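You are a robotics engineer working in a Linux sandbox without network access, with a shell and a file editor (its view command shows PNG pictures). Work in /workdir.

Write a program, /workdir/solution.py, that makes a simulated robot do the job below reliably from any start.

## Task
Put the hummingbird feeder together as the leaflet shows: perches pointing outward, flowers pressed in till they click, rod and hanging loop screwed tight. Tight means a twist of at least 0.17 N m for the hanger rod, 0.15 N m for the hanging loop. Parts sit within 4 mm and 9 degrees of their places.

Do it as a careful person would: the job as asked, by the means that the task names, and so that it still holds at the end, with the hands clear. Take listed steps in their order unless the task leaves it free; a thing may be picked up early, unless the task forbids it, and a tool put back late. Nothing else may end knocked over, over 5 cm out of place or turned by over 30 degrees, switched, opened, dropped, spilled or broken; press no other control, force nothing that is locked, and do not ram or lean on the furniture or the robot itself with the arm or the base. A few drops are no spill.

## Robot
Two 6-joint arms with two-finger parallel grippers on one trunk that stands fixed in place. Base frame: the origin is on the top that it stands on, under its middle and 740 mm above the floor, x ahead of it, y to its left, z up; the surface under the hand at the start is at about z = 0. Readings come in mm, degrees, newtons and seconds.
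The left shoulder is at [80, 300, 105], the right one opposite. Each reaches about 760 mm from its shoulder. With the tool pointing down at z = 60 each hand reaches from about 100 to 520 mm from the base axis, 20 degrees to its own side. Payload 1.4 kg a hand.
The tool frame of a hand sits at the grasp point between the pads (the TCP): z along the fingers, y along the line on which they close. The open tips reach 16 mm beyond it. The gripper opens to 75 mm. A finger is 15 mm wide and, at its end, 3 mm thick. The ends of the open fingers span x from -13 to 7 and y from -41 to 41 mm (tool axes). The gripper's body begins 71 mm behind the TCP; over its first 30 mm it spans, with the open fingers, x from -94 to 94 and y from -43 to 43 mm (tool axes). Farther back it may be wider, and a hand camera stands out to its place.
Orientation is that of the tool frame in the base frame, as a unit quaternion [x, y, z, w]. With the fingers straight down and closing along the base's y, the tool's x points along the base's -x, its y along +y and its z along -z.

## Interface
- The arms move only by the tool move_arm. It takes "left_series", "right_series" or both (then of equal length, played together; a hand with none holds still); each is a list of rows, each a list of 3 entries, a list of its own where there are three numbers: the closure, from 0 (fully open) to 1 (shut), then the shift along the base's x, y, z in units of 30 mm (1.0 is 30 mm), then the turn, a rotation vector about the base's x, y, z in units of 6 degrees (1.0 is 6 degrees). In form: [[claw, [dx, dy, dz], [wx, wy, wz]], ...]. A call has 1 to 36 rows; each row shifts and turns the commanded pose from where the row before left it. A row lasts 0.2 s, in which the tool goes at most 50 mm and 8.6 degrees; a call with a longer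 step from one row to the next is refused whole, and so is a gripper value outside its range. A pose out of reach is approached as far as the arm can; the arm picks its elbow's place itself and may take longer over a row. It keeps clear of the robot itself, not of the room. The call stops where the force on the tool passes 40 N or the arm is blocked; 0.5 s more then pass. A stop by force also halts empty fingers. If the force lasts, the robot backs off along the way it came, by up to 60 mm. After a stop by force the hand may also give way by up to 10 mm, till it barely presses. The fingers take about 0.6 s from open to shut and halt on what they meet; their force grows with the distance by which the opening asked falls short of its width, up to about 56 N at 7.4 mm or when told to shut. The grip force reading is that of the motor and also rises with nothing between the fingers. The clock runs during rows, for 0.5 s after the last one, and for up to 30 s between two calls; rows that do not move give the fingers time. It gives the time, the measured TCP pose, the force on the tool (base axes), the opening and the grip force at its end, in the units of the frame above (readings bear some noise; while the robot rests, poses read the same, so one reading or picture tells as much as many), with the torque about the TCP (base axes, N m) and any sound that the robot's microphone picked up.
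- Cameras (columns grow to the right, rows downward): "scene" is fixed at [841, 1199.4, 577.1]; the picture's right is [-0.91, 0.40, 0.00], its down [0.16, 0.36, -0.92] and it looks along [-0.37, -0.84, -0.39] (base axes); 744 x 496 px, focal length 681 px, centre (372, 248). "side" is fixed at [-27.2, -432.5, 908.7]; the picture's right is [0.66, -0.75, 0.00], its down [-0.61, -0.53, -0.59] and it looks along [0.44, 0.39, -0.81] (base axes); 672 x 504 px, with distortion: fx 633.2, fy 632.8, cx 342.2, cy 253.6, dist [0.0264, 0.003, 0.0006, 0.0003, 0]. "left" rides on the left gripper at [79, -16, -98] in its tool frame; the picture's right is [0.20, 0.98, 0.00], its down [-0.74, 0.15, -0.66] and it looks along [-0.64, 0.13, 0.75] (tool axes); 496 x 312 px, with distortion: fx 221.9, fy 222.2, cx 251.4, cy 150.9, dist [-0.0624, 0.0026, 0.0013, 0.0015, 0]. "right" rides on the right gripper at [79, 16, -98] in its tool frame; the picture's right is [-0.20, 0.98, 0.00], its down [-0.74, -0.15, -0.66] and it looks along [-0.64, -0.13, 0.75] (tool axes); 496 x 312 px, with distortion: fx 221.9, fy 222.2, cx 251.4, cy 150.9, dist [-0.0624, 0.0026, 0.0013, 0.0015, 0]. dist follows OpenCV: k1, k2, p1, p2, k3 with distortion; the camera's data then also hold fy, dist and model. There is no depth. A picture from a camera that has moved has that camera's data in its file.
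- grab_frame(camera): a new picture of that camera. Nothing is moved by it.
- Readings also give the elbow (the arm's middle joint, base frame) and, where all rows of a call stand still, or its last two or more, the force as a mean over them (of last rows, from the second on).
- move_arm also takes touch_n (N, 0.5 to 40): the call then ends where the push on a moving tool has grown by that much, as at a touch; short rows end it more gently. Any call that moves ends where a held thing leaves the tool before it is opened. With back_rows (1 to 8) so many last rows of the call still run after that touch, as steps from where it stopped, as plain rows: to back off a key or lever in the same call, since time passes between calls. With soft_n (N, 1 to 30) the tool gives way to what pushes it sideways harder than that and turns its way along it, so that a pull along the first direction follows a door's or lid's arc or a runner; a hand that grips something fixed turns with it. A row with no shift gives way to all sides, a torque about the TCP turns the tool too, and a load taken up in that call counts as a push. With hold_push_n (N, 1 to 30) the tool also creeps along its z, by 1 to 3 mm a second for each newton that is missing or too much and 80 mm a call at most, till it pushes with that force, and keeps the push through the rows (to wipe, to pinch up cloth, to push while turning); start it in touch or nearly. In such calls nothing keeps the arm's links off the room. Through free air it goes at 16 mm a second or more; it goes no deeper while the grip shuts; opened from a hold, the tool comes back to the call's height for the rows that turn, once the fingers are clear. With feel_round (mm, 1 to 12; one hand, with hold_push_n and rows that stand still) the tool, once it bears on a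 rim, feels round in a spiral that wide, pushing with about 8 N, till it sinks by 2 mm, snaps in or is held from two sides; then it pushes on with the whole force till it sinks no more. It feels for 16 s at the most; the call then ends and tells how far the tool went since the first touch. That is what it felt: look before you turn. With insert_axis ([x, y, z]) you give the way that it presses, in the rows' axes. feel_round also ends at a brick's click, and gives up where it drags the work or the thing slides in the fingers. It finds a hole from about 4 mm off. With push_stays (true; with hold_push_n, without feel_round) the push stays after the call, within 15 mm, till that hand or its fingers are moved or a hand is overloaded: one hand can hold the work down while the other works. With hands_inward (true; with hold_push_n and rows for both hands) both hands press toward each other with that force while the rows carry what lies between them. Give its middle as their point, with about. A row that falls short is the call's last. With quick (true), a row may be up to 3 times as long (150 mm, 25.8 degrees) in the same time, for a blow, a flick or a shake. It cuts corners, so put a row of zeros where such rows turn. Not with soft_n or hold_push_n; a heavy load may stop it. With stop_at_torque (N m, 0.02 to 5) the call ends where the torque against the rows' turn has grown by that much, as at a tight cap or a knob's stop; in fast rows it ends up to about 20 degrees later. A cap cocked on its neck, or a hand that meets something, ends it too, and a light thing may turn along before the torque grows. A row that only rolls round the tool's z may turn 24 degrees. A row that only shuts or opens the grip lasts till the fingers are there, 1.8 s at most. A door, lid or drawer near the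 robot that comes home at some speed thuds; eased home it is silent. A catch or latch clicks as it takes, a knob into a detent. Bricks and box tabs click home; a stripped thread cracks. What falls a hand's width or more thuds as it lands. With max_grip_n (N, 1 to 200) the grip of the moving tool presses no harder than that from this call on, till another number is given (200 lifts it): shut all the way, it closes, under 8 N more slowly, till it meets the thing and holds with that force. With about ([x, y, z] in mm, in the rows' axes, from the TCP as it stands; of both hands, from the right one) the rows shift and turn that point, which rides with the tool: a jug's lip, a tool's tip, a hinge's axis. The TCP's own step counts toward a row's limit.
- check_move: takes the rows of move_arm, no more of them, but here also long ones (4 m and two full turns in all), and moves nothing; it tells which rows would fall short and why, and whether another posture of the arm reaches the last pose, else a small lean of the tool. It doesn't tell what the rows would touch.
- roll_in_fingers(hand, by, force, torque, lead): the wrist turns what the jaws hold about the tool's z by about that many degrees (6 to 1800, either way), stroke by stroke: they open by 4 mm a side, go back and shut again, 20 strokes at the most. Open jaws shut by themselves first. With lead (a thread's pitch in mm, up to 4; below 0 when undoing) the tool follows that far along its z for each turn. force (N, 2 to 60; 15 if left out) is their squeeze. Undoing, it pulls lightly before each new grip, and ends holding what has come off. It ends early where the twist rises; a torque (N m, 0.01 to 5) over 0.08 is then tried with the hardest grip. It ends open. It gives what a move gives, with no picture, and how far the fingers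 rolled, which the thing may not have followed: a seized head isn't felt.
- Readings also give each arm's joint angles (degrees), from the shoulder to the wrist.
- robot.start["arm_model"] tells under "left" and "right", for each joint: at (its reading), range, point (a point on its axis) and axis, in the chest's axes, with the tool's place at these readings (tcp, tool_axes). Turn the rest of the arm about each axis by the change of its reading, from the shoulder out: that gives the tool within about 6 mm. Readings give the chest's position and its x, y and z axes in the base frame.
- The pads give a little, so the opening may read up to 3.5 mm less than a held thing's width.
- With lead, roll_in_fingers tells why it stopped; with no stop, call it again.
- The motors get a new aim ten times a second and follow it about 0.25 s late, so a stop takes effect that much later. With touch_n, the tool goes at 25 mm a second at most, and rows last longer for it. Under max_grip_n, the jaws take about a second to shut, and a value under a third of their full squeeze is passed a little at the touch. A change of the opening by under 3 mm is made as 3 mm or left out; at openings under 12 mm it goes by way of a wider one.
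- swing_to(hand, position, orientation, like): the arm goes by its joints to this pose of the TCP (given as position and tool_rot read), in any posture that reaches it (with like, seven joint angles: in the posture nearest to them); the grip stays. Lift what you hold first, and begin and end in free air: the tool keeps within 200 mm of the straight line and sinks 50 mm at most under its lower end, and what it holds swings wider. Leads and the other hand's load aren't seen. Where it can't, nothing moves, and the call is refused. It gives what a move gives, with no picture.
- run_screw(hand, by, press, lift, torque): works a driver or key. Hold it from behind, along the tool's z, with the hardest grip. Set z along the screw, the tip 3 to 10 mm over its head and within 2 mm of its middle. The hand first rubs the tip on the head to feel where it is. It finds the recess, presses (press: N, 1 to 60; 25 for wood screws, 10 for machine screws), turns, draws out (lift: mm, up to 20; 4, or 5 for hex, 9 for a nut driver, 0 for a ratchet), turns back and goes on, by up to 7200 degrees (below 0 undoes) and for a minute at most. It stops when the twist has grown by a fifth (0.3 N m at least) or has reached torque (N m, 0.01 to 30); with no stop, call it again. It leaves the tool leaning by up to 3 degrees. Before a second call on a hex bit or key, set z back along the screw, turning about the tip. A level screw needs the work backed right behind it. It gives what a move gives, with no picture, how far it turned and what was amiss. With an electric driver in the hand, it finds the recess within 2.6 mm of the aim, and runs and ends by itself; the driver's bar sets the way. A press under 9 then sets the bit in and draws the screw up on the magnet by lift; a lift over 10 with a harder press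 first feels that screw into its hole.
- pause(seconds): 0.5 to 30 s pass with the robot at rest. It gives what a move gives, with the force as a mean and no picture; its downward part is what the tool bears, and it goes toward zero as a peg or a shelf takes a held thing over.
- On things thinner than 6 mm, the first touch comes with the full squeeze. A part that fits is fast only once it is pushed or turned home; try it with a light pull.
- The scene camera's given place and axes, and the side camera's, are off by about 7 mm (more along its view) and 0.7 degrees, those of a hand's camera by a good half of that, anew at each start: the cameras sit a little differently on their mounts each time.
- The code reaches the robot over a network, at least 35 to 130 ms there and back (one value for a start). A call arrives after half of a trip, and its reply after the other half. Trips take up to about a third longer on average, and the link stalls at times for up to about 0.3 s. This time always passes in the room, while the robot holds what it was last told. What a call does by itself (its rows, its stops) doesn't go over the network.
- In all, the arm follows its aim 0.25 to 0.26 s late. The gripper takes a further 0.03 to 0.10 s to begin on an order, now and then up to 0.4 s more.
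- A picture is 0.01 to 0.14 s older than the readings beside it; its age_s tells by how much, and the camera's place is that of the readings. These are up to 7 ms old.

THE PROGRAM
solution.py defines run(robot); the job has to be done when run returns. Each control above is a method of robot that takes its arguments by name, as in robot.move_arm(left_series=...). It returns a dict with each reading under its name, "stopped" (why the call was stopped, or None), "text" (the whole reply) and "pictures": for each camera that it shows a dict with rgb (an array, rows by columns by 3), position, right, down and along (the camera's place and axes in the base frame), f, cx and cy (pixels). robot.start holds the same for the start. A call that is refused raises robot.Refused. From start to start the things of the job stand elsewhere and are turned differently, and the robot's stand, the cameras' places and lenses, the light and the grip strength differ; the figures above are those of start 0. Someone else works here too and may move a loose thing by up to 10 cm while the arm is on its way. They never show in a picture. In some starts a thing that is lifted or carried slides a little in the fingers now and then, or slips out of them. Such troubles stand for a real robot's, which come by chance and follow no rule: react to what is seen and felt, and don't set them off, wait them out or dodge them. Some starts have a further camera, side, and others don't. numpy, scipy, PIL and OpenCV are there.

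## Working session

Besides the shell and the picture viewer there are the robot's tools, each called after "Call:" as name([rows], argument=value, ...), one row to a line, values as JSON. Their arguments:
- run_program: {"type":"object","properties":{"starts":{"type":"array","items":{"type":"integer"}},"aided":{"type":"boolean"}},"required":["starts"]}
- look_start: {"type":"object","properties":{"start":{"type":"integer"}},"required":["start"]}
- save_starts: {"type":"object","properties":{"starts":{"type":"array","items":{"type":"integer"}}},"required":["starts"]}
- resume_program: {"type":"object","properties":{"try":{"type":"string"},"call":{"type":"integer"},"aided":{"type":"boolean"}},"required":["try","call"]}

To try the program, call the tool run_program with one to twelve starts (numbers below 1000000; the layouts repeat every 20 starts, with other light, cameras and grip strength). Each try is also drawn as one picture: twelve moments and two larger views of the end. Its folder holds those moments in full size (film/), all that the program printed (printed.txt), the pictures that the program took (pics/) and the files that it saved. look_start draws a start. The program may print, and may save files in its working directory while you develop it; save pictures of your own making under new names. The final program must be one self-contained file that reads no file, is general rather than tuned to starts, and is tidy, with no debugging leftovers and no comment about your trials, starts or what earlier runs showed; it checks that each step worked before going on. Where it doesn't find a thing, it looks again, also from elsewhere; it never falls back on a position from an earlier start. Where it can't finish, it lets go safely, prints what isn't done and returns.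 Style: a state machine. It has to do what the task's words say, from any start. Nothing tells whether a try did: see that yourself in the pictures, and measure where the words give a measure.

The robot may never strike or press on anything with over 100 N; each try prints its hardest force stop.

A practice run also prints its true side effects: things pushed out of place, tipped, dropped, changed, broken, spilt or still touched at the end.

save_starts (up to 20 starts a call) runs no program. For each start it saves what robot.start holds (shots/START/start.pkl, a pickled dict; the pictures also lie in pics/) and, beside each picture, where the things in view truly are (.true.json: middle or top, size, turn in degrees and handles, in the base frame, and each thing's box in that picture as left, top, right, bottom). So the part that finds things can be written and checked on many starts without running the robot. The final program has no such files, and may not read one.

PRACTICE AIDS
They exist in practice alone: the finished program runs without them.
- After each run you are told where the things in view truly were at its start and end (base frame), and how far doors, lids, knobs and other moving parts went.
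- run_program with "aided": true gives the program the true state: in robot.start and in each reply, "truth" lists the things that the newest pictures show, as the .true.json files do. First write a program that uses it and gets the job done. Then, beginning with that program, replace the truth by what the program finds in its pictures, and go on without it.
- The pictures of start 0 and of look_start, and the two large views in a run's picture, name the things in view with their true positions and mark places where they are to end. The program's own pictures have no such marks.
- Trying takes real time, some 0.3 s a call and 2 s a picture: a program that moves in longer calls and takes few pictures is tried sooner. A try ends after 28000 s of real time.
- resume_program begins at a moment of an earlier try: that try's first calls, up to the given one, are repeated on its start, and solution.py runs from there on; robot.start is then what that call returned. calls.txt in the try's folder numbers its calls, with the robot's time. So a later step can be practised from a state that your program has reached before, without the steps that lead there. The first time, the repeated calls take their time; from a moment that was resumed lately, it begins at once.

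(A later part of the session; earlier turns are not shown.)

```bash
cd /workdir && grep -n "plan \|TROUBLE" runs/060_start231/log.txt | cut -c1-170 | head -40; for s in 231 222; do echo == $s; awk '/^tighten/{c++} c>=2' runs/060_start$s/log.txt | grep -v "fit " | cut -c1-170 | tail -32; done
```

```text
11:  plan basin [290. -23.  34.] [0. 0. 1.] left lay w 14 cost 2.7 tilts 15 15 to [290. -23.   0.]
13:  plan perch [162. 114.   5.] [-0.6 -0.   0.8] right mount w 13.3 cost 2.8 tilts 29 7 to [204. -26.   9.]
27:  TROUBLE the right arm was stopped: stopped in row 7 (right hand): the held thing left the tool; the commanded pose is now the measured one
39:  plan perch [441. 219.   5.] [-0.61 -0.01  0.79] left mount w 13.3 cost 4.8 tilts 0 37 to [ 293. -109.    9.]
81:  plan perch [527. 326.   6.] [-0.61  0.03  0.79] left lay w 13.3 cost 14.6 tilts 13 14 to [126.  54.   3.]
107:  plan perch [143.  65.   5.] [-0.6  0.   0.8] left mount w 13.3 cost 2.4 tilts 14 22 to [376. -20.   9.]
139:  plan perch [159. 298.   5.] [-0.61 -0.    0.79] left lay w 13.3 cost 16.4 tilts 18 17 to [162. -98.   3.]
164:  plan perch [ 146. -107.    5.] [-0.6  0.   0.8] right mount w 13.3 cost 2.7 tilts 29 7 to [203. -27.   9.]
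196:  plan perch [181. 184.  14.] [0.36 0.93 0.  ] left lay w 5.7 cost 18.9 tilts 49 41 to [126.  87.  18.]
222:  plan perch [147.  70.   5.] [-0.6  0.   0.8] right mount w 13.3 cost 2.6 tilts 14 22 to [286.  63.  10.]
272:  plan cover [ 244. -243.   10.] [0. 0. 1.] right mount w 33.5 cost 1.1 tilts 14 14 to [290. -22.  34.]
304:  plan flower [240. 151.  10.] [0. 0. 1.] left mount w 30 cost 1.3 tilts 7 7 to [289.  27.  30.]
350:  plan flower [361. 418.  10.] [ 0. -0.  1.] left mount w 30 cost 1.4 tilts 7 7 to [240. -24.  30.]
396:  plan flower [381. 372.  10.] [ 0.57 -0.29  0.77] left mount w 30 cost 2.1 tilts 10 30 to [340. -21.  30.]
448:  plan flower [264. 337.  10.] [ 0.7  -0.11  0.7 ] left mount w 30 cost 2.3 tilts 8 38 to [341. -20.  30.]
453:  plan flower [264. 336.  11.] [ 0.74 -0.13  0.66] left mount w 30 cost 2.8 tilts 5 45 to [341. -20.  30.]
501:  plan rod [ 419. -262.   65.] [-0. -0.  1.] right mount w 5.5 cost 1.8 tilts 22 22 to [289. -23.  60.]
505:  TROUBLE the rod is not as it was seen
516:  plan rod [ 419. -260.   66.] [-0. -0.  1.] right mount w 5.5 cost 1.9 tilts 22 22 to [289. -23.  60.]
849:  plan moat [ 393. -447.   10.] [ 0. -0.  1.] right mount w 49.4 cost 1.9 tilts 22 22 to [291. -26. 129.]
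920:  plan loop [ 447. -323.   15.] [ 0.26 -0.95  0.2 ] right lay w 32.4 cost 13.5 tilts 31 46 to [ 292. -376.    2.]
945:  plan loop [ 294. -382.   24.] [ 0. -0.  1.] right mount w 19.7 cost 3.0 tilts 29 30 to [290. -26. 154.]
== 231
tighten call 895 t 1898
   swing to 19 at 19 F [1.2 1.2 1.4] Mz -0.03 z 200.7 off [-1.4  4.3] r lean 40
   swing to 13 at 13 F [-1.1 -2.2 -2.2] Mz 0.05 z 196.0 off [-0.5  7.8] r lean 40
   grip 0 -> 4.6 g 56.7
   press 14 F [ 1.1  0.9 12.5] 
   swing to 7 at 8 F [ 0.9 -2.9 11.2] Mz 0.23 z 196.8 off [0.9 0.2] r lean 40
   swing to 1 at 2 F [ 1.6 -1.4 13.2] Mz 0.28 z 196.8 off [ 0.8 -0. ] r lean 40
   swing to -5 at -4 F [ 1.1 -2.8 10.5] Mz 0.34 z 196.5 off [0.8 0.1] r lean 40
   swing to -11 at -10 F [ 1.5 -3.1 12.6] Mz 0.35 z 196.4 off [0.7 0.2] r lean 40
   press 0 F [ 0.8 -1.3 -1.1] 
   grip 46 -> 46.0 g 0.1
  truth [290.0, -25.0, 174.0] 171.0 0 mine [290.4 -26.7 174.8] rod-basin 227 loop-rod 214 basin 90
inspect call 906 t 1912
end call 913 t 1932 cpu 75 wall 2862 mem 482
== 222
tighten call 682 t 1526
   swing to 21 at 21 F [0.1 2.3 0.7] Mz 0.01 z 193.4 off [ 0.1 -1.1] r lean 40
   swing to 15 at 16 F [ 0.2 -2.4 -1.9] Mz 0.02 z 197.0 off [-1.5  1.8] r lean 40
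   grip 0 -> 4.8 g 57.9
   press 14 F [ 0.2  0.7 15.7] 
   swing to 9 at 11 F [ 0.9 -2.3 12.6] Mz 0.24 z 197.3 off [-1.4 -0.5] r lean 40
   swing to 3 at 6 F [ 0.3 -1.3 13.3] Mz 0.26 z 197.3 off [-1.2 -0.3] r lean 40
   swing to -3 at -0 F [ 1.1 -2.2 14.2] Mz 0.32 z 197.1 off [-1.2 -0.3] r lean 40
   swing to -9 at -7 F [ 0.6 -3.1 12.9] Mz 0.35 z 197.0 off [-1.  -0.1] r lean 40
   press 0 F [0.  1.9 2.2] 
   grip 46 -> 45.6 g 0.0
  truth [260.0, -20.0, 174.0] 174.0 0 mine [260.  -18.3 174.4] rod-basin 266 loop-rod 234 basin 34
inspect call 693 t 1541
end call 713 t 1596 cpu 69 wall 2313 mem 480
```

```bash
cd /workdir && cat src/p75*
```

```text
# ---------------------------------------------------------------- the feeder as the leaflet shows it
class Thread:
    """How a screwed part is turned: how high and deep the pads hold it, how wide it is there, and how the hand may lean.

    It goes down by travel mm, which takes the hand more than turns turns. Once home it is drawn up by draw degrees
    at a time, while the hand presses the feeder down (N)."""

    def __init__(self, height, depth, width, opening, squeeze, leans, travel, turns, draw, press):
        self.height, self.depth, self.width, self.opening, self.squeeze, self.leans = height, depth, width, opening, squeeze, leans
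        self.travel, self.turns, self.draw, self.press = travel, turns, draw, press


ROD_THREAD = Thread(height=66.5, depth=9, width=24.2, opening=40, squeeze=40, leans=(17, 22, 30, 40),
                    travel=6.0, turns=5.2, draw=32, press=10)
LOOP_THREAD = Thread(height=196, depth=3, width=5.1, opening=46, squeeze=10, leans=(17, 22, 30, 40, 50, -20, -30, -40, -50),
                     travel=3.2, turns=1.7, draw=68, press=14)


class Step:
    """A kind of part, its seats on what carries it, and the turn (degrees) after which it fits there again.

    It meets its socket touch mm above the seat, and could bump into something for lead mm above that."""

    def __init__(self, kind, carrier, seats, turn, touch, lead=0.0, thread=None):
        self.kind, self.carrier, self.seats, self.touch, self.lead, self.thread = kind, carrier, seats, touch, lead, thread
        self.turns = spins(2, np.arange(0, 360, turn) * DEG)
        self.rise = touch + lead + 18


STEPS = [Step(PERCH, BASIN, [T @ shift(SOCKET_R, 0, 9) for T in QUARTERS], 360, 16.9),
         Step(COVER, BASIN, [shift(z=RIM_Z)], 90, 17.5, 15.7),
         Step(FLOWER, COVER, [T @ shift(PORT_R, 0, -4.7) for T in QUARTERS], 15, 10.6),
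         Step(ROD, BASIN, [shift(z=59.7)], 15, 8.3, thread=ROD_THREAD),
         Step(MOAT, BASIN, [shift(z=128.8)], 15, 32.0),
         Step(LOOP, BASIN, [shift(z=152.6)], 15, 8.2, thread=LOOP_THREAD)]


class Feeder:
    """The basin and the parts that are on it so far."""

    def __init__(self, world, basin):
        self.world, self.basin = world, basin
        basin.place = np.eye(4)

    @property
    def T(self):
        return self.basin.T

    def parts(self, kind=None):
        return [thing for thing in self.world.things if thing.place is not None and kind in (None, thing.kind)]

    def loose(self, kind):
        return [thing for thing in self.world.all(kind) if thing.place is None]

    def mesh(self, but=()):
        return union([thing.kind.mesh.at(thing.place) for thing in self.parts() if thing not in but])

    def move_to(self, T):
        for thing in self.parts():
            thing.T = T @ thing.place

    def attach(self, thing, place):
        thing.place, thing.T = place, self.T @ place

    def free_seats(self, step):
        """The seats of a step that are still empty, in the frame of what carries them."""
        carrier = self.parts(step.carrier)[0]
        return [seat for seat in step.seats if all(gap(carrier.place @ seat, thing.place)[0] > 20 for thing in self.parts(step.kind))]

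    def seats(self, step):
        """All poses in which a part may go on in a step, in the frame of what carries it."""
        return np.vstack([seat @ step.turns for seat in self.free_seats(step)])

    def goals(self, step):
        return self.parts(step.carrier)[0].T @ self.seats(step)

    def slack(self, step):
        """The parts of a step that are on, but have yet to be clicked in or screwed tight."""
        return [thing for thing in self.parts(step.kind) if (step.thread or step.kind is FLOWER) and not thing.tight]

    def steps_left(self):
        return [step for step in STEPS if len(self.parts(step.kind)) < len(step.seats) or self.slack(step)]

    def sight(self, views, others=None, doubt=4.0):
        """Corrects the feeder's pose by some views; tells whether they bear it out."""
        mesh, prior = self.mesh(), levelled(self.T)
        info = spread((doubt, doubt, 1), (0.5, 0.5, doubt / 2))
        found = fit(views, mesh, self.T, info, others, prior=prior, centre=BASIN.centre, most=400)
        if found.score < 0.6 and found.seen > 60:
            again = fit(views, mesh, best_shift(views[0], mesh, self.T, 24, others), info / 9, others, 16, prior, BASIN.centre, 400)
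            found = again if again.score > found.score + 0.1 else found
        if found.score > 0.45:
            self.move_to(found.T)
        return found.score > 0.45 or found.seen < 60

    def sight_cover(self, views, others):
        """The cover has a little play on its post, which shifts the flowers' holes."""
        cover = self.parts(COVER)[0]
        riders = [cover] + self.parts(FLOWER)
        mesh = union([thing.kind.mesh.at(inv(cover.T) @ thing.T) for thing in riders])
        found = fit(views, mesh, cover.T, spread((0.5, 0.5, 0.1), (0.05, 0.05, 2)), self.mesh(riders).at(self.T) + others, 4, most=500)
        turn = pose(rz(heading((inv(cover.T) @ found.T)[:3, 0])))
        for thing in riders:
            self.attach(thing, turn @ thing.place)
```

```bash
cd /workdir; sed -n 114,130p src/p00*; cat src/p10* src/p15* ; cat src/p30*
```

```text
# ---------------------------------------------------------------- meshes
GREEN, RED, YELLOW, ORANGE, BRASS, COPPER, BLACK, WOOD, PAPER, HOLE, FINGER, NOTHING = range(12)


class Mesh:
    """Closed triangle surfaces with a material for each face."""

    def __init__(self, V, F, material):
        self.V, self.F, self.material = V, F, material
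        self.N = unit(np.cross(V[F[:, 1]] - V[F[:, 0]], V[F[:, 2]] - V[F[:, 0]]))
        self._edges = None

    def __add__(self, other):
        return Mesh(np.vstack([self.V, other.V]), np.vstack([self.F, other.F + len(self.V)]),
                    np.concatenate([self.material, other.material]))

    def at(self, T):
        return Mesh(apply(T, self.V), self.F, self.material)

    def edges(self):
        """Vertex pairs, the two faces of each, and whether it is sharp and convex."""
        if self._edges is None:
            half = np.vstack([self.F[:, [0, 1]], self.F[:, [1, 2]], self.F[:, [2, 0]]])
            face = np.tile(np.arange(len(self.F)), 3)
            order = np.argsort(half.min(1) * len(self.V) + half.max(1), kind="stable")
            E, f1, f2 = half[order[::2]], face[order[::2]], face[order[1::2]]
            bend = (self.N[f1] * self.N[f2]).sum(1)
            convex = (np.cross(self.N[f1], self.N[f2]) * (self.V[E[:, 1]] - self.V[E[:, 0]])).sum(1) > 0
            keep = bend < 0.99999
            self._edges = E[keep], f1[keep], f2[keep], bend[keep] < 0.75, convex[keep]
        return self._edges


def union(meshes):
    return sum(meshes[1:], meshes[0])


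def loft(rings, material, closed=False):
    """The solid through rings of equally many points that run anticlockwise, lowest first."""
    n, m = len(rings[0]), len(rings)
    i, j = np.arange(n), (np.arange(n) + 1) % n
    V, F = list(rings), []
    for k in range(m if closed else m - 1):
        a, b = k * n, (k + 1) % m * n
        F += [np.c_[a + i, a + j, b + j], np.c_[a + i, b + j, b + i]]
    if not closed:
        V += [rings[0].mean(0)[None], rings[-1].mean(0)[None]]
        F += [np.c_[j, i, 0 * i + m * n], np.c_[(m - 1) * n + i, (m - 1) * n + j, 0 * i + m * n + 1]]
    F = np.vstack(F)
    return Mesh(np.vstack(V), F, np.full(len(F), material))


def circle(r, z, n=24):
    a = np.arange(n) * 2 * np.pi / n
    r = r * (1 + (np.pi / n) ** 2 / 3)
    return np.c_[r * np.cos(a), r * np.sin(a), np.full(n, float(z))]


def square(side, z, n=24):
    ring = circle(1, z, n)
    ring[:, :2] *= side / 2 / np.abs(ring[:, :2]).max(1, keepdims=True)
    return ring


def rect(x0, x1, y0, y1, z):
    return np.array([[x0, y0, z], [x1, y0, z], [x1, y1, z], [x0, y1, z]], float)


def box(x0, x1, y0, y1, z0, z1, material):
    return loft([rect(x0, x1, y0, y1, z0), rect(x0, x1, y0, y1, z1)], material)


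def lathe(profile, material, n=24, closed=False):
    return loft([circle(r, z, n) for r, z in profile], material, closed)


def fourfold(mesh):
    return union([mesh.at(pose(rz(k * np.pi / 2))) for k in range(4)])


def cast(V, F, rays):
    """Face and depth at which rays from the origin meet a mesh; face -1 where they miss."""
    A, B, C = V[F[:, 0]], V[F[:, 1]], V[F[:, 2]]
    planes = np.stack([np.cross(B, C), np.cross(C, A), np.cross(A, B)])
    volume = (planes[0] * A).sum(1)
    flat = V[:, :2] / np.maximum(V[:, 2:], 1.0)
    near = (flat[F].max(1) >= rays[:, :2].min(0)) & (flat[F].min(1) <= rays[:, :2].max(0))
    front = np.flatnonzero((volume < -1e-6) & near.all(1))
    if not len(front):
        return np.full(len(rays), -1), np.full(len(rays), np.inf)
    planes = (planes[:, front] / volume[front, None]).astype(np.float32)
    a, b, c = (rays.astype(np.float32) @ p.T for p in planes)
    nearness = (a + b + c) * (np.minimum(np.minimum(a, b), c) >= -1e-7)
    best = nearness.argmax(1)
    nearness = nearness[np.arange(len(rays)), best]
    return np.where(nearness > 0, front[best], -1), 1 / np.maximum(nearness, 1e-9)


# ---------------------------------------------------------------- the parts (mm, each standing on z = 0)
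SOCKET_R, SOCKET_Z, PORT_R, RIM_Z = 86.1, 25.9, 50.1, 34.1


def make_basin():
    bowl = lathe([(56, 0), (64, 7.4), (71.1, 29), (71.1, RIM_Z), (63.3, RIM_Z), (63.5, 7.8)], GREEN, 40)
    socket = [rect(SOCKET_R - 4.3, SOCKET_R + 4.3, -4.3, 4.3, z) for z in (SOCKET_Z, 10)]
    lug = loft([rect(64, 94.7, -8.85, 8.85, z) for z in (8, SOCKET_Z)] + socket, GREEN)
    return bowl + fourfold(lug) + box(-7, 7, -7, 7, 2, 51.6, GREEN) + lathe([(2.85, 50), (2.85, 66.5), (2, 67.3)], BRASS, 12)


def make_cover():
    rings = [circle(74.5, 0, 40), circle(74.5, 5.7, 40), circle(16.8, 5.7, 40), circle(16.8, 19.4, 40), square(14.7, 19.4, 40), square(14.7, 0, 40)]
    return loft(rings, RED, True) + fourfold(lathe([(4.8, 5.2), (4.8, 5.73)], HOLE, 12).at(shift(PORT_R)))


def make_flower():
    a = np.arange(40) * 9 * DEG
    off = wrap(a, 72 * DEG)
    r = 8.26 * np.cos(off) + np.sqrt(8.0 ** 2 - (8.26 * np.sin(off)) ** 2)
    petals = loft([np.c_[r * np.cos(a), r * np.sin(a), 0 * a + z] for z in (11.9, 20.3)], YELLOW)
    return petals + lathe([(2.8, 0), (4, 3.5), (4, 13)], YELLOW, 12) + lathe([(5.7, 19), (5.7, 20.7)], ORANGE, 12)


def make_perch():
    peg = loft([rect(-s, s, -s, s, z) for s, z in ((2.7, 0), (4.0, 3.2), (4.0, 18))], BLACK)
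    arm = lathe([(2.85, 0), (2.85, 32)], BLACK, 10).at(pose(ry(np.pi / 2), (0, 0, 25.9)))
    bar = lathe([(2.85, -21), (2.85, 21)], BLACK, 10).at(pose(rx(np.pi / 2), (32, 0, 25.9)))
    return peg + box(-6.55, 6.55, -6.65, 6.65, 17.3, 30.5, BLACK) + arm + bar


def make_moat():
    return lathe([(22.7, 0), (24.7, 1.8), (24.7, 19.6), (21.7, 19.6), (21.9, 3.5), (7.1, 3.5), (7.1, 19.5), (3.1, 19.5), (3.1, 0)], COPPER, 28, True)


def make_rod():
    return lathe([(12.1, 0), (12.1, 14.4), (3.75, 20.8), (3.75, 71.6), (8.85, 71.6), (8.85, 74.7), (2.75, 74.7), (2.75, 106.2)], BRASS, 16)


def make_loop():
    a = np.arange(8) * np.pi / 4
    ring = lathe(list(zip(13.65 + 2.55 * np.cos(a), 2.55 * np.sin(a))), BRASS, 16, True).at(pose(rx(np.pi / 2), (0, 0, 32.4)))
    return lathe([(3.1, 10), (3.1, 0), (9.85, 0), (9.85, 13.6), (3.4, 19.8)], BRASS, 16) + ring


# ---------------------------------------------------------------- the arms' geometry
SIDES = {"left": 1, "right": -1}
LOWEST = np.array([-148, -88, 2, -88, -88, -118]) * DEG
HIGHEST = np.array([148, 118, 175, 88, 88, 118]) * DEG
WRIST_TO_TCP = np.array([44.0, 0.0, 166.2])
FOREARM, FOREARM_BEND = np.hypot(60, 245), np.arctan2(60, 245)
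WIDEST, FINGERTIP = 75.0, np.array([1.2, 0.0, 16.0])

# A finger in slices along the tool's z: z, back edge, front edge, inner face, outer face.
FINGER_SLICES = np.array([[-55, -82, 6.8, 4.0, 23.0], [-48, -64, 6.7, 3.2, 21.8], [-33, -46.2, 6.7, 2.0, 15.7],
                          [-18, -33.5, 6.9, 1.2, 8.7], [-3, -18.8, 6.4, 0.0, 5.6], [8, -9.7, 6.4, 0.0, 3.9],
                          [13, -4.9, 6.6, 0.0, 2.5], [14, -2.2, 4.5, 0.0, 2.0]])


def spins(axis, angles):
    """A stack of rotations about one axis of the frame."""
    i, j = (axis + 1) % 3, (axis + 2) % 3
    T = np.tile(np.eye(4), (len(angles), 1, 1))
    T[:, i, i] = T[:, j, j] = np.cos(angles)
    T[:, j, i] = np.sin(angles)
    T[:, i, j] = -T[:, j, i]
    return T


def link_frames(side, Q):
    """Frames of the upper arm, forearm, wrist, wrist's end and tool for rows of joint angles."""
    a, b, c, d, e, f = np.atleast_2d(Q).T
    upper = shift(60, 300 * side) @ spins(2, a) @ shift(20, 0, 105) @ spins(1, b)
    fore = upper @ shift(z=264) @ spins(1, c)
    wrist = fore @ shift(-60, 0, 245) @ spins(1, d)
    end = wrist @ shift(z=74) @ spins(0, -e)
    return upper, fore, wrist, end, end @ spins(2, f) @ shift(*WRIST_TO_TCP)


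def forward(side, q):
    return link_frames(side, q)[-1][0]


def inverse(side, T):
    """Joint angles for a tool pose or a stack of them; NaN where the arm is too short."""
    R = T[..., :3, :3]
    W = T[..., :3, 3] - R @ WRIST_TO_TCP - (60, 300 * side, 0)
    a = np.arctan2(W[..., 1], W[..., 0])
    ahead = np.cos(a)[..., None] * R[..., 0, :] + np.sin(a)[..., None] * R[..., 1, :]
    across = np.cos(a)[..., None] * R[..., 1, :] - np.sin(a)[..., None] * R[..., 0, :]
    pitch = np.arctan2(ahead[..., 2], R[..., 2, 2]) % (2 * np.pi)
    r = np.hypot(W[..., 0], W[..., 1]) - 20 - 74 * np.sin(pitch)
    z = W[..., 2] - 105 - 74 * np.cos(pitch)
    cosine = (r * r + z * z - 264 ** 2 - FOREARM ** 2) / (2 * 264 * FOREARM)
    bend = np.arccos(np.where(np.abs(cosine) < 1, cosine, np.nan))
    b = np.arctan2(r, z) - np.arctan2(FOREARM * np.sin(bend), 264 + FOREARM * np.cos(bend))
    c = bend + FOREARM_BEND
    return np.stack([a, b, c, pitch - b - c, np.arcsin(np.clip(across[..., 2], -1, 1)),
                     np.arctan2(across[..., 0], across[..., 1])], -1)


def wrist_radius(Q):
    """How far out from the arm's foot the wrist's end is."""
    b, c, d = Q[..., 1], Q[..., 2], Q[..., 3]
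    return 20 + 264 * np.sin(b) + FOREARM * np.sin(b + c - FOREARM_BEND) + 74 * np.sin(b + c + d)


def jacobian(side, q):
    """Shift (mm) and turn of the tool for a radian of each joint."""
    T = link_frames(side, q + 1e-5 * np.vstack([np.zeros(6), np.eye(6)]))[-1]
    turn = T[1:, :3, :3] @ T[0, :3, :3].T
    return np.c_[T[1:, :3, 3] - T[0, :3, 3], turn[:, 2, 1], turn[:, 0, 2], turn[:, 1, 0]].T / 1e-5


def weight_torques(side, q):
    """About what the arm's own weight does to each joint, in N m."""
    _, fore, wrist, _, tool = link_frames(side, q + 1e-4 * np.vstack([np.zeros(6), np.eye(6)]))
    height = 0.9 * (tool @ (-35, 0, -100, 1))[:, 2] + 1.2 * wrist[:, 2, 3] + 1.5 * fore[:, 2, 3]
    return (height[0] - height[1:]) * 98.1


def finger_mesh(width):
    return union([loft([rect(back, front, *sorted((s * (width / 2 + inner), s * (width / 2 + outer))), z)
                        for z, back, front, inner, outer in FINGER_SLICES], FINGER) for s in (1, -1)])


def jaw_base_mesh(width):
    return box(-90, 7.5, -width / 2 - 25, width / 2 + 25, -62, -46, FINGER) + box(-90, 10, -50, 50, -85, -58, FINGER)


def gripper_mesh(width):
    return finger_mesh(width) + jaw_base_mesh(width)


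def string_of_balls(start, end, radius, count):
    return np.c_[np.linspace(start, end, count), np.full(count, float(radius))]


def finger_balls():
    """Balls (x, y, z, radius) that fill the finger on the +y side of shut jaws."""
    balls = []
    for z in (13.5, 10, 6, 1.5, -4, -10, -17, -25, -34, -44, -54):
        back, front, inner, outer = (np.interp(z, FINGER_SLICES[:, 0], FINGER_SLICES[:, k]) for k in range(1, 5))
        r, y = (outer - inner) / 2, (outer + inner) / 2
        balls.append(string_of_balls((back + r, y, z), (front - r, y, z), r, int((front - back) / (2.5 + 1.3 * r)) + 1))
    return np.vstack(balls)


FINGER_BALLS = finger_balls()
LINK_BALLS = [string_of_balls((0, 0, 30), (0, 0, 264), 45, 5),
              np.vstack([string_of_balls((-60, 0, 30), (-60, 0, 190), 38, 4), [[-60, 0, 245, 45]]]),
              np.array([[-50, 0, 74, 42], [0, 0, 45, 36]], float),
              np.array([[0, 0, 0, 38], [0, 0, 40, 36]], float)]


def hand_balls(side, width):
    """Balls that fill the fingers, the gripper's body and its camera, in the tool's frame."""
    finger = FINGER_BALLS + (0, width / 2, 0, 0)
    rail = [(x, y, -72, 14) for x in (-78, -55, -32, -5) for y in (-34, -12, 12, 34)]
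    rest = [(-44, 0, -98, 36), (-75, 0, -95, 20), (5, -6 * side, -110, 8), (25, -9 * side, -110, 8),
            (45, -12 * side, -110, 8), (62, -14 * side, -110, 8), (88, -18 * side, -108, 21)]
    return np.vstack([finger, finger * (1, -1, 1, 1), rail, rest])


def carry(frames, balls):
    """Balls in each of a stack of frames."""
    centres = balls[:, :3] @ frames[:, :3, :3].transpose(0, 2, 1) + frames[:, None, :3, 3]
    return np.concatenate([centres, np.broadcast_to(balls[:, 3:], centres.shape[:2] + (1,))], -1)


def stated_mount(side):
    return stated_pose({"right": (0.202 * side, 0.979, 0), "down": (-0.739, 0.153 * side, -0.657),
                        "along": (-0.643, 0.132 * side, 0.754), "position": (78.7, -16.2 * side, -98.8)})
```

```bash
cd /workdir && cat src/p20*
```

```text
# ---------------------------------------------------------------- pictures
class View:
    """A picture, the pose T of its camera, and what stands in front of the things looked for."""

    def __init__(self, picture, T=None, blockers=None):
        self.rgb = np.asarray(picture["rgb"]).astype(np.float32)
        self.height, self.width = self.rgb.shape[:2]
        self.focal = np.array([picture["f"], picture.get("fy", picture["f"])], float)
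        self.centre = np.array([picture["cx"], picture["cy"]], float) - 0.5
        self.dist = np.asarray(picture.get("dist", np.zeros(5)), float)
        self.T = stated_pose(picture) if T is None else T
        self.blockers = blockers
        self.white = None
        self.clear = np.ones((self.height, self.width), np.float32)   # 0 where the robot is in the way
        self.known = np.zeros_like(self.clear)                        # 1 where a thing that has been found shows
        self._maps = {}

    def pixels(self, P):
        """Pixels of points that are given in the camera's frame."""
        x, y = (P[:, :2] / np.maximum(P[:, 2:], 1.0)).T
        k1, k2, p1, p2, k3 = self.dist
        r2 = np.minimum(x * x + y * y, 3.0)
        k = 1 + r2 * (k1 + r2 * (k2 + r2 * k3))
        return np.c_[x * k + 2 * p1 * x * y + p2 * (r2 + 2 * x * x),
                     y * k + 2 * p2 * x * y + p1 * (r2 + 2 * y * y)] * self.focal + self.centre

    def project(self, points):
        return self.pixels(apply(inv(self.T), np.atleast_2d(points)))

    def rays(self, pixels):
        """Directions in the camera's frame, with a depth of one."""
        pixels = np.atleast_2d(pixels)
        rays = np.c_[(pixels - self.centre) / self.focal, np.ones(len(pixels))]
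        for _ in range(8):
            rays[:, :2] += (pixels - self.pixels(rays)) / self.focal
        return rays

    def inside(self, pixels, border=0):
        return ((pixels >= border) & (pixels <= np.array([self.width, self.height]) - 1 - border)).all(-1)

    def silhouette(self, mesh):
        """The pixels that a mesh covers."""
        P = apply(inv(self.T), mesh.V)
        mask = np.zeros((self.height, self.width), np.uint8)
        facing = (mesh.N * (mesh.V[mesh.F[:, 0]] - self.T[:3, 3])).sum(1) < 0
        for corners in np.round(self.pixels(P) * 16).astype(np.int32)[mesh.F[facing & (P[mesh.F, 2] > 10).all(1)]]:
            cv2.fillConvexPoly(mask, corners, 1, cv2.LINE_8, 4)
        return mask

    def hide(self, balls):
        """Marks what the gripper and some balls cover as not seen."""
        mask = cv2.dilate(self.silhouette(self.blockers.at(self.T)), np.ones((11, 11), np.uint8))
        P = apply(inv(self.T), balls[:, :3])
        for centre, depth, radius in zip(self.pixels(P), P[:, 2], balls[:, 3]):
            if depth > 1.5 * radius:
                cv2.circle(mask, centre.astype(int).tolist(), int(1.2 * radius * self.focal[0] / depth + 4), 1, -1)
        self.clear = 1 - mask.astype(np.float32)

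    def explain(self, mesh, bears=False):
        """Marks the pixels that a mesh accounts for; if it may bear other things, only those of its own colour."""
        silhouette, brush, material = self.silhouette(mesh), np.ones((5, 5), np.uint8), mesh.material[0]
        mask = cv2.dilate(silhouette, brush).astype(np.float32)
        if material == WOOD:
            mask *= self.chance(WOOD)
        elif bears:
            mask -= cv2.erode(silhouette, brush) * (1 - self.chance(material))
        self.known = np.maximum(self.known, mask)

    def news(self, material):
        return self.chance(material) * (1 - self.known)

    def worth(self, point):
        """How good a look this view has of a point; 0 if it doesn't see it."""
        P = apply(inv(self.T), point)
        pixel = self.pixels(P[None])
        if P[2] < 0.55 * norm(P) or not self.inside(pixel, 4)[0]:
            return 0.0
        around = pixel + np.array([[0, 0], [1, 0], [-1, 0], [0, 1], [0, -1]]) * 14 * self.focal / P[2]
        return float((sample(self.clear, around[None])[0] * self.inside(around)).mean() ** 2 * 200 / max(norm(P), 120))

    def log_tones(self):
        r, g, b = cv2.split(np.log(cv2.GaussianBlur(self.rgb, (0, 0), 0.6) + 8))
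        return np.dstack([(r + g + b) / 3, r - g, g - b])

    def own_white(self):
        """The tones of the table, going by this picture alone."""
        tones = self.log_tones()[::4, ::4].reshape(-1, 3)
        plain = (np.abs(tones[:, 1]) < 0.22) & (np.abs(tones[:, 2]) < 0.3) & (tones[:, 0] > np.percentile(tones[:, 0], 80) - 0.7)
        return np.median(tones[plain] if plain.sum() > 50 else tones, 0)

    def balance(self, white):
        self.white, self._maps = white, {}

    def tones(self):
        """Log lightness, redness and yellowness of each pixel, measured from the table's."""
        if "tones" not in self._maps:
            self._maps["tones"] = cv2.split(self.log_tones() - (self.own_white() if self.white is None else self.white).astype(np.float32))
        return self._maps["tones"]

    def chance(self, material):
        """How much each pixel looks like a material, from 0 to 1."""
        if material not in self._maps:
            self._maps[material] = colour_chance(material, *self.tones()).astype(np.float32)
        return self._maps[material]


def stated_pose(picture):
    u, _, v = np.linalg.svd(np.stack([picture["right"], picture["down"], picture["along"]], 1))
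    return pose(u @ v, picture["position"])


def colour_chance(material, light, red, yellow):
    if material == GREEN:
        return sigmoid((-red - 0.22) / 0.05)
    if material == RED:
        return sigmoid((red - 0.45) / 0.08) * sigmoid((0.3 * red - yellow) / 0.06)
    if material == YELLOW:
        return sigmoid((yellow - 0.42) / 0.08) * sigmoid((0.08 + 0.16 * yellow - red) / 0.04)
    if material == BRASS:
        return sigmoid((yellow + 0.5 * red - 0.42) / 0.08) * sigmoid((0.8 * yellow - red) / 0.06)
    if material == ORANGE:
        return sigmoid((red - 0.26) / 0.05) * sigmoid((red - 0.45 * yellow) / 0.05)
    if material == COPPER:   # paler where it shines
        reddish = sigmoid((red + 0.2 * np.clip(light + 0.7, 0, 0.7) - 0.26) / 0.04)
        return reddish * sigmoid((red - 0.45 * yellow) / 0.04) * sigmoid((yellow - 0.2 * red) / 0.04)
    if material == FINGER:
        return sigmoid((-light - 0.6) / 0.12) * sigmoid((0.3 - np.hypot(red + 0.08, yellow + 0.1)) / 0.05)
    if material == BLACK:   # bluer than the shadows on the table
        return colour_chance(FINGER, light - 0.05, red, yellow) * (0.2 + 0.8 * sigmoid((-yellow - 0.05 * light - 0.06) / 0.015))
    if material == WOOD:
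        return sigmoid((yellow - 0.08) / 0.025) * sigmoid((0.45 - yellow) / 0.05) * sigmoid((0.25 - np.abs(red)) / 0.04)
    if material == PAPER:
        return sigmoid((light - 0.12) / 0.1) * sigmoid((0.06 - yellow) / 0.025)
    return np.full_like(light, 0.5)


def sample(image, pixels):
    pixels = pixels.astype(np.float32)
    return cv2.remap(image, pixels[..., 0], pixels[..., 1], cv2.INTER_LINEAR, borderMode=cv2.BORDER_REPLICATE)


# ---------------------------------------------------------------- fitting models to edges
class Outline:
    """Points on the edges of a posed mesh that a view can see, with what lies on either side."""

    def __init__(self, view, mesh, T, others=None, most=260):
        C = inv(view.T) @ T
        V = apply(C, mesh.V)
        E, f1, f2, sharp, convex = mesh.edges()
        facing = ((mesh.N @ C[:3, :3].T) * V[mesh.F[:, 0]]).sum(1) < 0
        a, b = V[E[:, 0]], V[E[:, 1]]
        shown = np.where(facing[f1] == facing[f2], sharp & facing[f1], convex)
        shown = np.flatnonzero(shown & (np.minimum(a[:, 2], b[:, 2]) > 15))
        pa, pb = view.pixels(a[shown]), view.pixels(b[shown])
        length = np.linalg.norm(pb - pa, axis=1) * (view.inside(pa, -40) | view.inside(pb, -40))
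        ends = np.cumsum(length)
        total = ends[-1] if len(ends) else 0.0
        self.spacing = max(1.5, total / most)
        along = np.arange(self.spacing / 2, total, self.spacing)
        k = np.searchsorted(ends, along)
        t = (1 - (ends[k] - along) / length[k])[:, None]
        self.edge, self.t = E[shown[k]], t
        P = a[shown[k]] * (1 - t) + b[shown[k]] * t
        self.pixel = view.pixels(P)
        tangent = unit(view.pixels(P + 0.3 * unit(b[shown[k]] - a[shown[k]])) - self.pixel)
        self.normal = np.c_[tangent[:, 1], -tangent[:, 0]]
        self.point = apply(inv(C), P)
        self.inner = self.outer = np.zeros(len(P), int)
        self.all = len(P)
        if not len(P):
            return
        F, material, N = mesh.F, mesh.material, mesh.N @ C[:3, :3].T
        for extra in (None if others is None else others.at(inv(view.T)), view.blockers):
            if extra is not None:
                F, V = np.vstack([F, extra.F + len(V)]), np.vstack([V, extra.V])
                material, N = np.concatenate([material, extra.material]), np.vstack([N, extra.N])
        ray = P / P[:, 2:]
        aside = np.c_[1.3 * self.normal / view.focal, np.zeros(len(P))]
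        face, depth = (v.reshape(3, -1) for v in cast(V, F, np.vstack([ray, ray - aside, ray + aside])))
        flip = depth[2] < depth[1]
        self.normal[flip] *= -1
        near, far = np.where(flip, face[2], face[1]), np.where(flip, face[1], face[2])
        material = np.append(material, NOTHING)
        self.inner, self.outer = material[near], material[far]
        step = np.abs(depth[1] - depth[2]) > 0.03 * P[:, 2]
        distinct = (self.inner != self.outer) | step | ((N[near] * N[far]).sum(1) < 0.85)
        own = ((near >= 0) & (near < len(mesh.F))) | ((far >= 0) & (far < len(mesh.F)) & (self.inner != FINGER))
        self.keep((depth[0] > P[:, 2] - 0.8) & (near >= 0) & own & distinct & view.inside(self.pixel, 2))

    def keep(self, which):
        for name in ("edge", "t", "pixel", "normal", "point", "inner", "outer"):
            setattr(self, name, getattr(self, name)[which])

    def border(self):
        """Which points part two materials that differ in colour."""
        alike = np.isin(self.inner, (BLACK, FINGER)) & np.isin(self.outer, (BLACK, FINGER))
        return (self.inner != self.outer) & ~alike


def edge_candidates(view, outline, reach):
    """Offsets along each normal at which the picture has an edge, and how well each one suits."""
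    steps = np.arange(-reach - 3, reach + 3.01, 0.5)
    line = outline.pixel[:, None] + steps[None, :, None] * outline.normal[:, None]
    beside = outline.normal[:, None, ::-1] * [1, -1]
    colour = (sample(view.rgb, line - beside) + sample(view.rgb, line) + sample(view.rgb, line + beside)) / 3
    shiny = (outline.inner == BRASS) & outline.border()
    grey = colour[shiny].mean(2, keepdims=True)
    colour[shiny] = (colour[shiny] + 8) / (grey + 8) * (0.35 * grey + 0.65 * grey.mean(1, keepdims=True))
    tint = 200 * np.clip(sample(view.tones()[2], line), -0.12, 0.04) * (outline.inner == BLACK)[:, None]
    both = np.dstack([colour, tint])
    slope = np.linalg.norm(both[:, 8:-4] + both[:, 7:-5] - both[:, 5:-7] - both[:, 4:-8], axis=2) / 2
    lightness = np.minimum(colour[:, 9:-3].mean(2), colour[:, 3:-9].mean(2))
    before, middle, after = slope[:, :-2], slope[:, 1:-1], slope[:, 2:]
    peak = (middle > before) & (middle >= after)
    offset = steps[7:-7] + 0.25 * np.clip((after - before) / (2 * middle - before - after + 1e-6), -1, 1)
    strength = (middle / (5 + 0.12 * lightness[:, 1:-1])) ** 2
    suits = np.zeros_like(middle)
    border = outline.border()
    for inner, outer in set(zip(outline.inner, outline.outer)):
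        rows = (outline.inner == inner) & (outline.outer == outer)
        mine = sample(view.chance(outer if inner == HOLE else inner), line[rows])
        low, high = (mine[:, 2:-12] + mine[:, 4:-10]) / 2, (mine[:, 12:-2] + mine[:, 10:-4]) / 2
        if inner == HOLE:
            suits[rows] = 0.8 * high
        elif outer == HOLE:
            suits[rows] = 0.8 * low
        elif border[rows][0]:
            suits[rows] = low * (1 - high) + 0.08 * low + 0.01
        else:
            suits[rows] = 0.4 * low * high
    return offset, peak * suits * strength / (1 + strength) * view.inside(line[:, 7:-7], 1)


def pixel_jacobian(view, T, outline, pivot):
    """Offsets of the outline's points along their normals, and their change with a small motion."""
    world = apply(T, outline.point)
    P = apply(inv(view.T), world)
    n = outline.normal * view.focal
    along = np.c_[n, -(n * P[:, :2]).sum(1) / P[:, 2]] / P[:, 2:] @ view.T[:3, :3].T
    offset = ((view.pixels(P) - outline.pixel) * outline.normal).sum(1)
    return offset, np.c_[along, np.cross(world - pivot, along)]


def match(candidates, offset, blur):
    """Each point's distance to the edge that it most likely belongs to, and its weight."""
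    where, suits = candidates
    miss = where - offset[:, None]
    weight = suits * np.exp(-0.5 * (miss / blur) ** 2)
    sharp = weight ** 2
    return (sharp * miss).sum(1) / (sharp.sum(1) + 1e-12), weight.sum(1) / (weight.sum(1) + 0.15)


def spread(shift_mm, turn_deg, axes=None):
    """The information matrix of a pose that is known to these tolerances along the given axes."""
    info = np.diag(1 / np.r_[np.broadcast_to(shift_mm, 3), np.broadcast_to(turn_deg, 3) * DEG] ** 2)
    frame = np.kron(np.eye(2), np.eye(3) if axes is None else axes)
    return frame @ info @ frame.T


def difference(T, prior, centre):
    return np.r_[apply(T, centre) - apply(prior, centre), rotvec(T[:3, :3] @ prior[:3, :3].T)]


class Fit:
    """A fitted pose T, with how well the pictures bear out the model's border (score, a share) and inner edges (detail)."""

    def __init__(self, T, score=0.0, detail=0.0, seen=0.0, info=None):
        self.T, self.score, self.detail, self.seen, self.info = T, score, detail, seen, info


def fit(views, mesh, T, info, others=None, reach=8, prior=None, centre=None, most=260):
    """Moves a mesh from pose T until its edges lie on those of the pictures, which may look a little swollen or shrunk."""
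    prior = T if prior is None else prior
    centre = (mesh.V.min(0) + mesh.V.max(0)) / 2 if centre is None else centre
    swell = 0.0
    for span in [r for r in (16, 8, 4) if r <= reach] + [2.5]:
        outlines = [(v, o) for v in views for o in [Outline(v, mesh, T, others, most)] if len(o.point)]
        if not outlines:
            return Fit(T)
        found = [edge_candidates(v, o, span) for v, o in outlines]
        for blur in np.geomspace(span * 0.55, max(span * 0.22, 0.6), 5):
            pivot = apply(T, centre)
            H, g = np.pad(info, (0, 1)), np.r_[-info @ difference(T, prior, centre), -swell / 0.25 ** 2]
            H[6, 6] = 1 / 0.25 ** 2
            good, count = np.zeros(2), 0.0
            for (view, outline), candidates in zip(outlines, found):
                offset, J = pixel_jacobian(view, T, outline, pivot)
                border = outline.border()
                J = np.c_[J, outline.outer == NOTHING]
                miss, weight = match(candidates, offset + swell * J[:, 6], blur)
                inner = outline.outer == outline.inner
                inner |= np.isin(outline.inner, (HOLE, ORANGE)) | np.isin(outline.outer, (HOLE, ORANGE))
                good += outline.spacing * np.array([(weight[border] > 0.5).sum(), (weight[inner] - 0.2).sum()])
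                count += outline.spacing * border.sum()
                weight = weight * min(outline.spacing / 4, 1) / (0.7 * blur) ** 2
                H += J.T @ (J * weight[:, None])
                g += J.T @ (weight * miss)
            step = np.linalg.solve(H, g)
            T, swell = moved(turned(T, rotation(step[3:6]), pivot), step[:3]), swell + step[6]
    return Fit(T, *good / max(count, 1), count, H[:6, :6] - np.outer(H[6, :6], H[6, :6]) / H[6, 6])


def best_shift(view, mesh, T, reach, others=None):
    """Slides a mesh across the picture to where its colours agree best with it."""
    outline = Outline(view, mesh, T, others, 200)
    outline.keep(outline.border() & (outline.inner != HOLE))
    if len(outline.point) < 8:
        return T
    stride = max(1.5, reach / 14)
    steps = np.arange(-reach, reach + 0.1, stride)
    shifts = np.stack(np.meshgrid(steps, steps), -1).reshape(-1, 1, 2)
    score = -0.08 * len(outline.point) * (shifts[:, 0] ** 2).sum(1) / reach ** 2
    for material in set(outline.inner):
        rows = outline.inner == material
        at, across = outline.pixel[rows] + shifts, max(1.8, 0.8 * stride) * outline.normal[rows]
        score += (sample(view.chance(material), at - across) - sample(view.chance(material), at + across)).sum(1)
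    middle = outline.pixel.mean(0)
    before, after = view.rays([middle, middle + shifts[score.argmax(), 0]]) @ view.T[:3, :3].T
    return turned(T, align(before, after), view.T[:3, 3])
```

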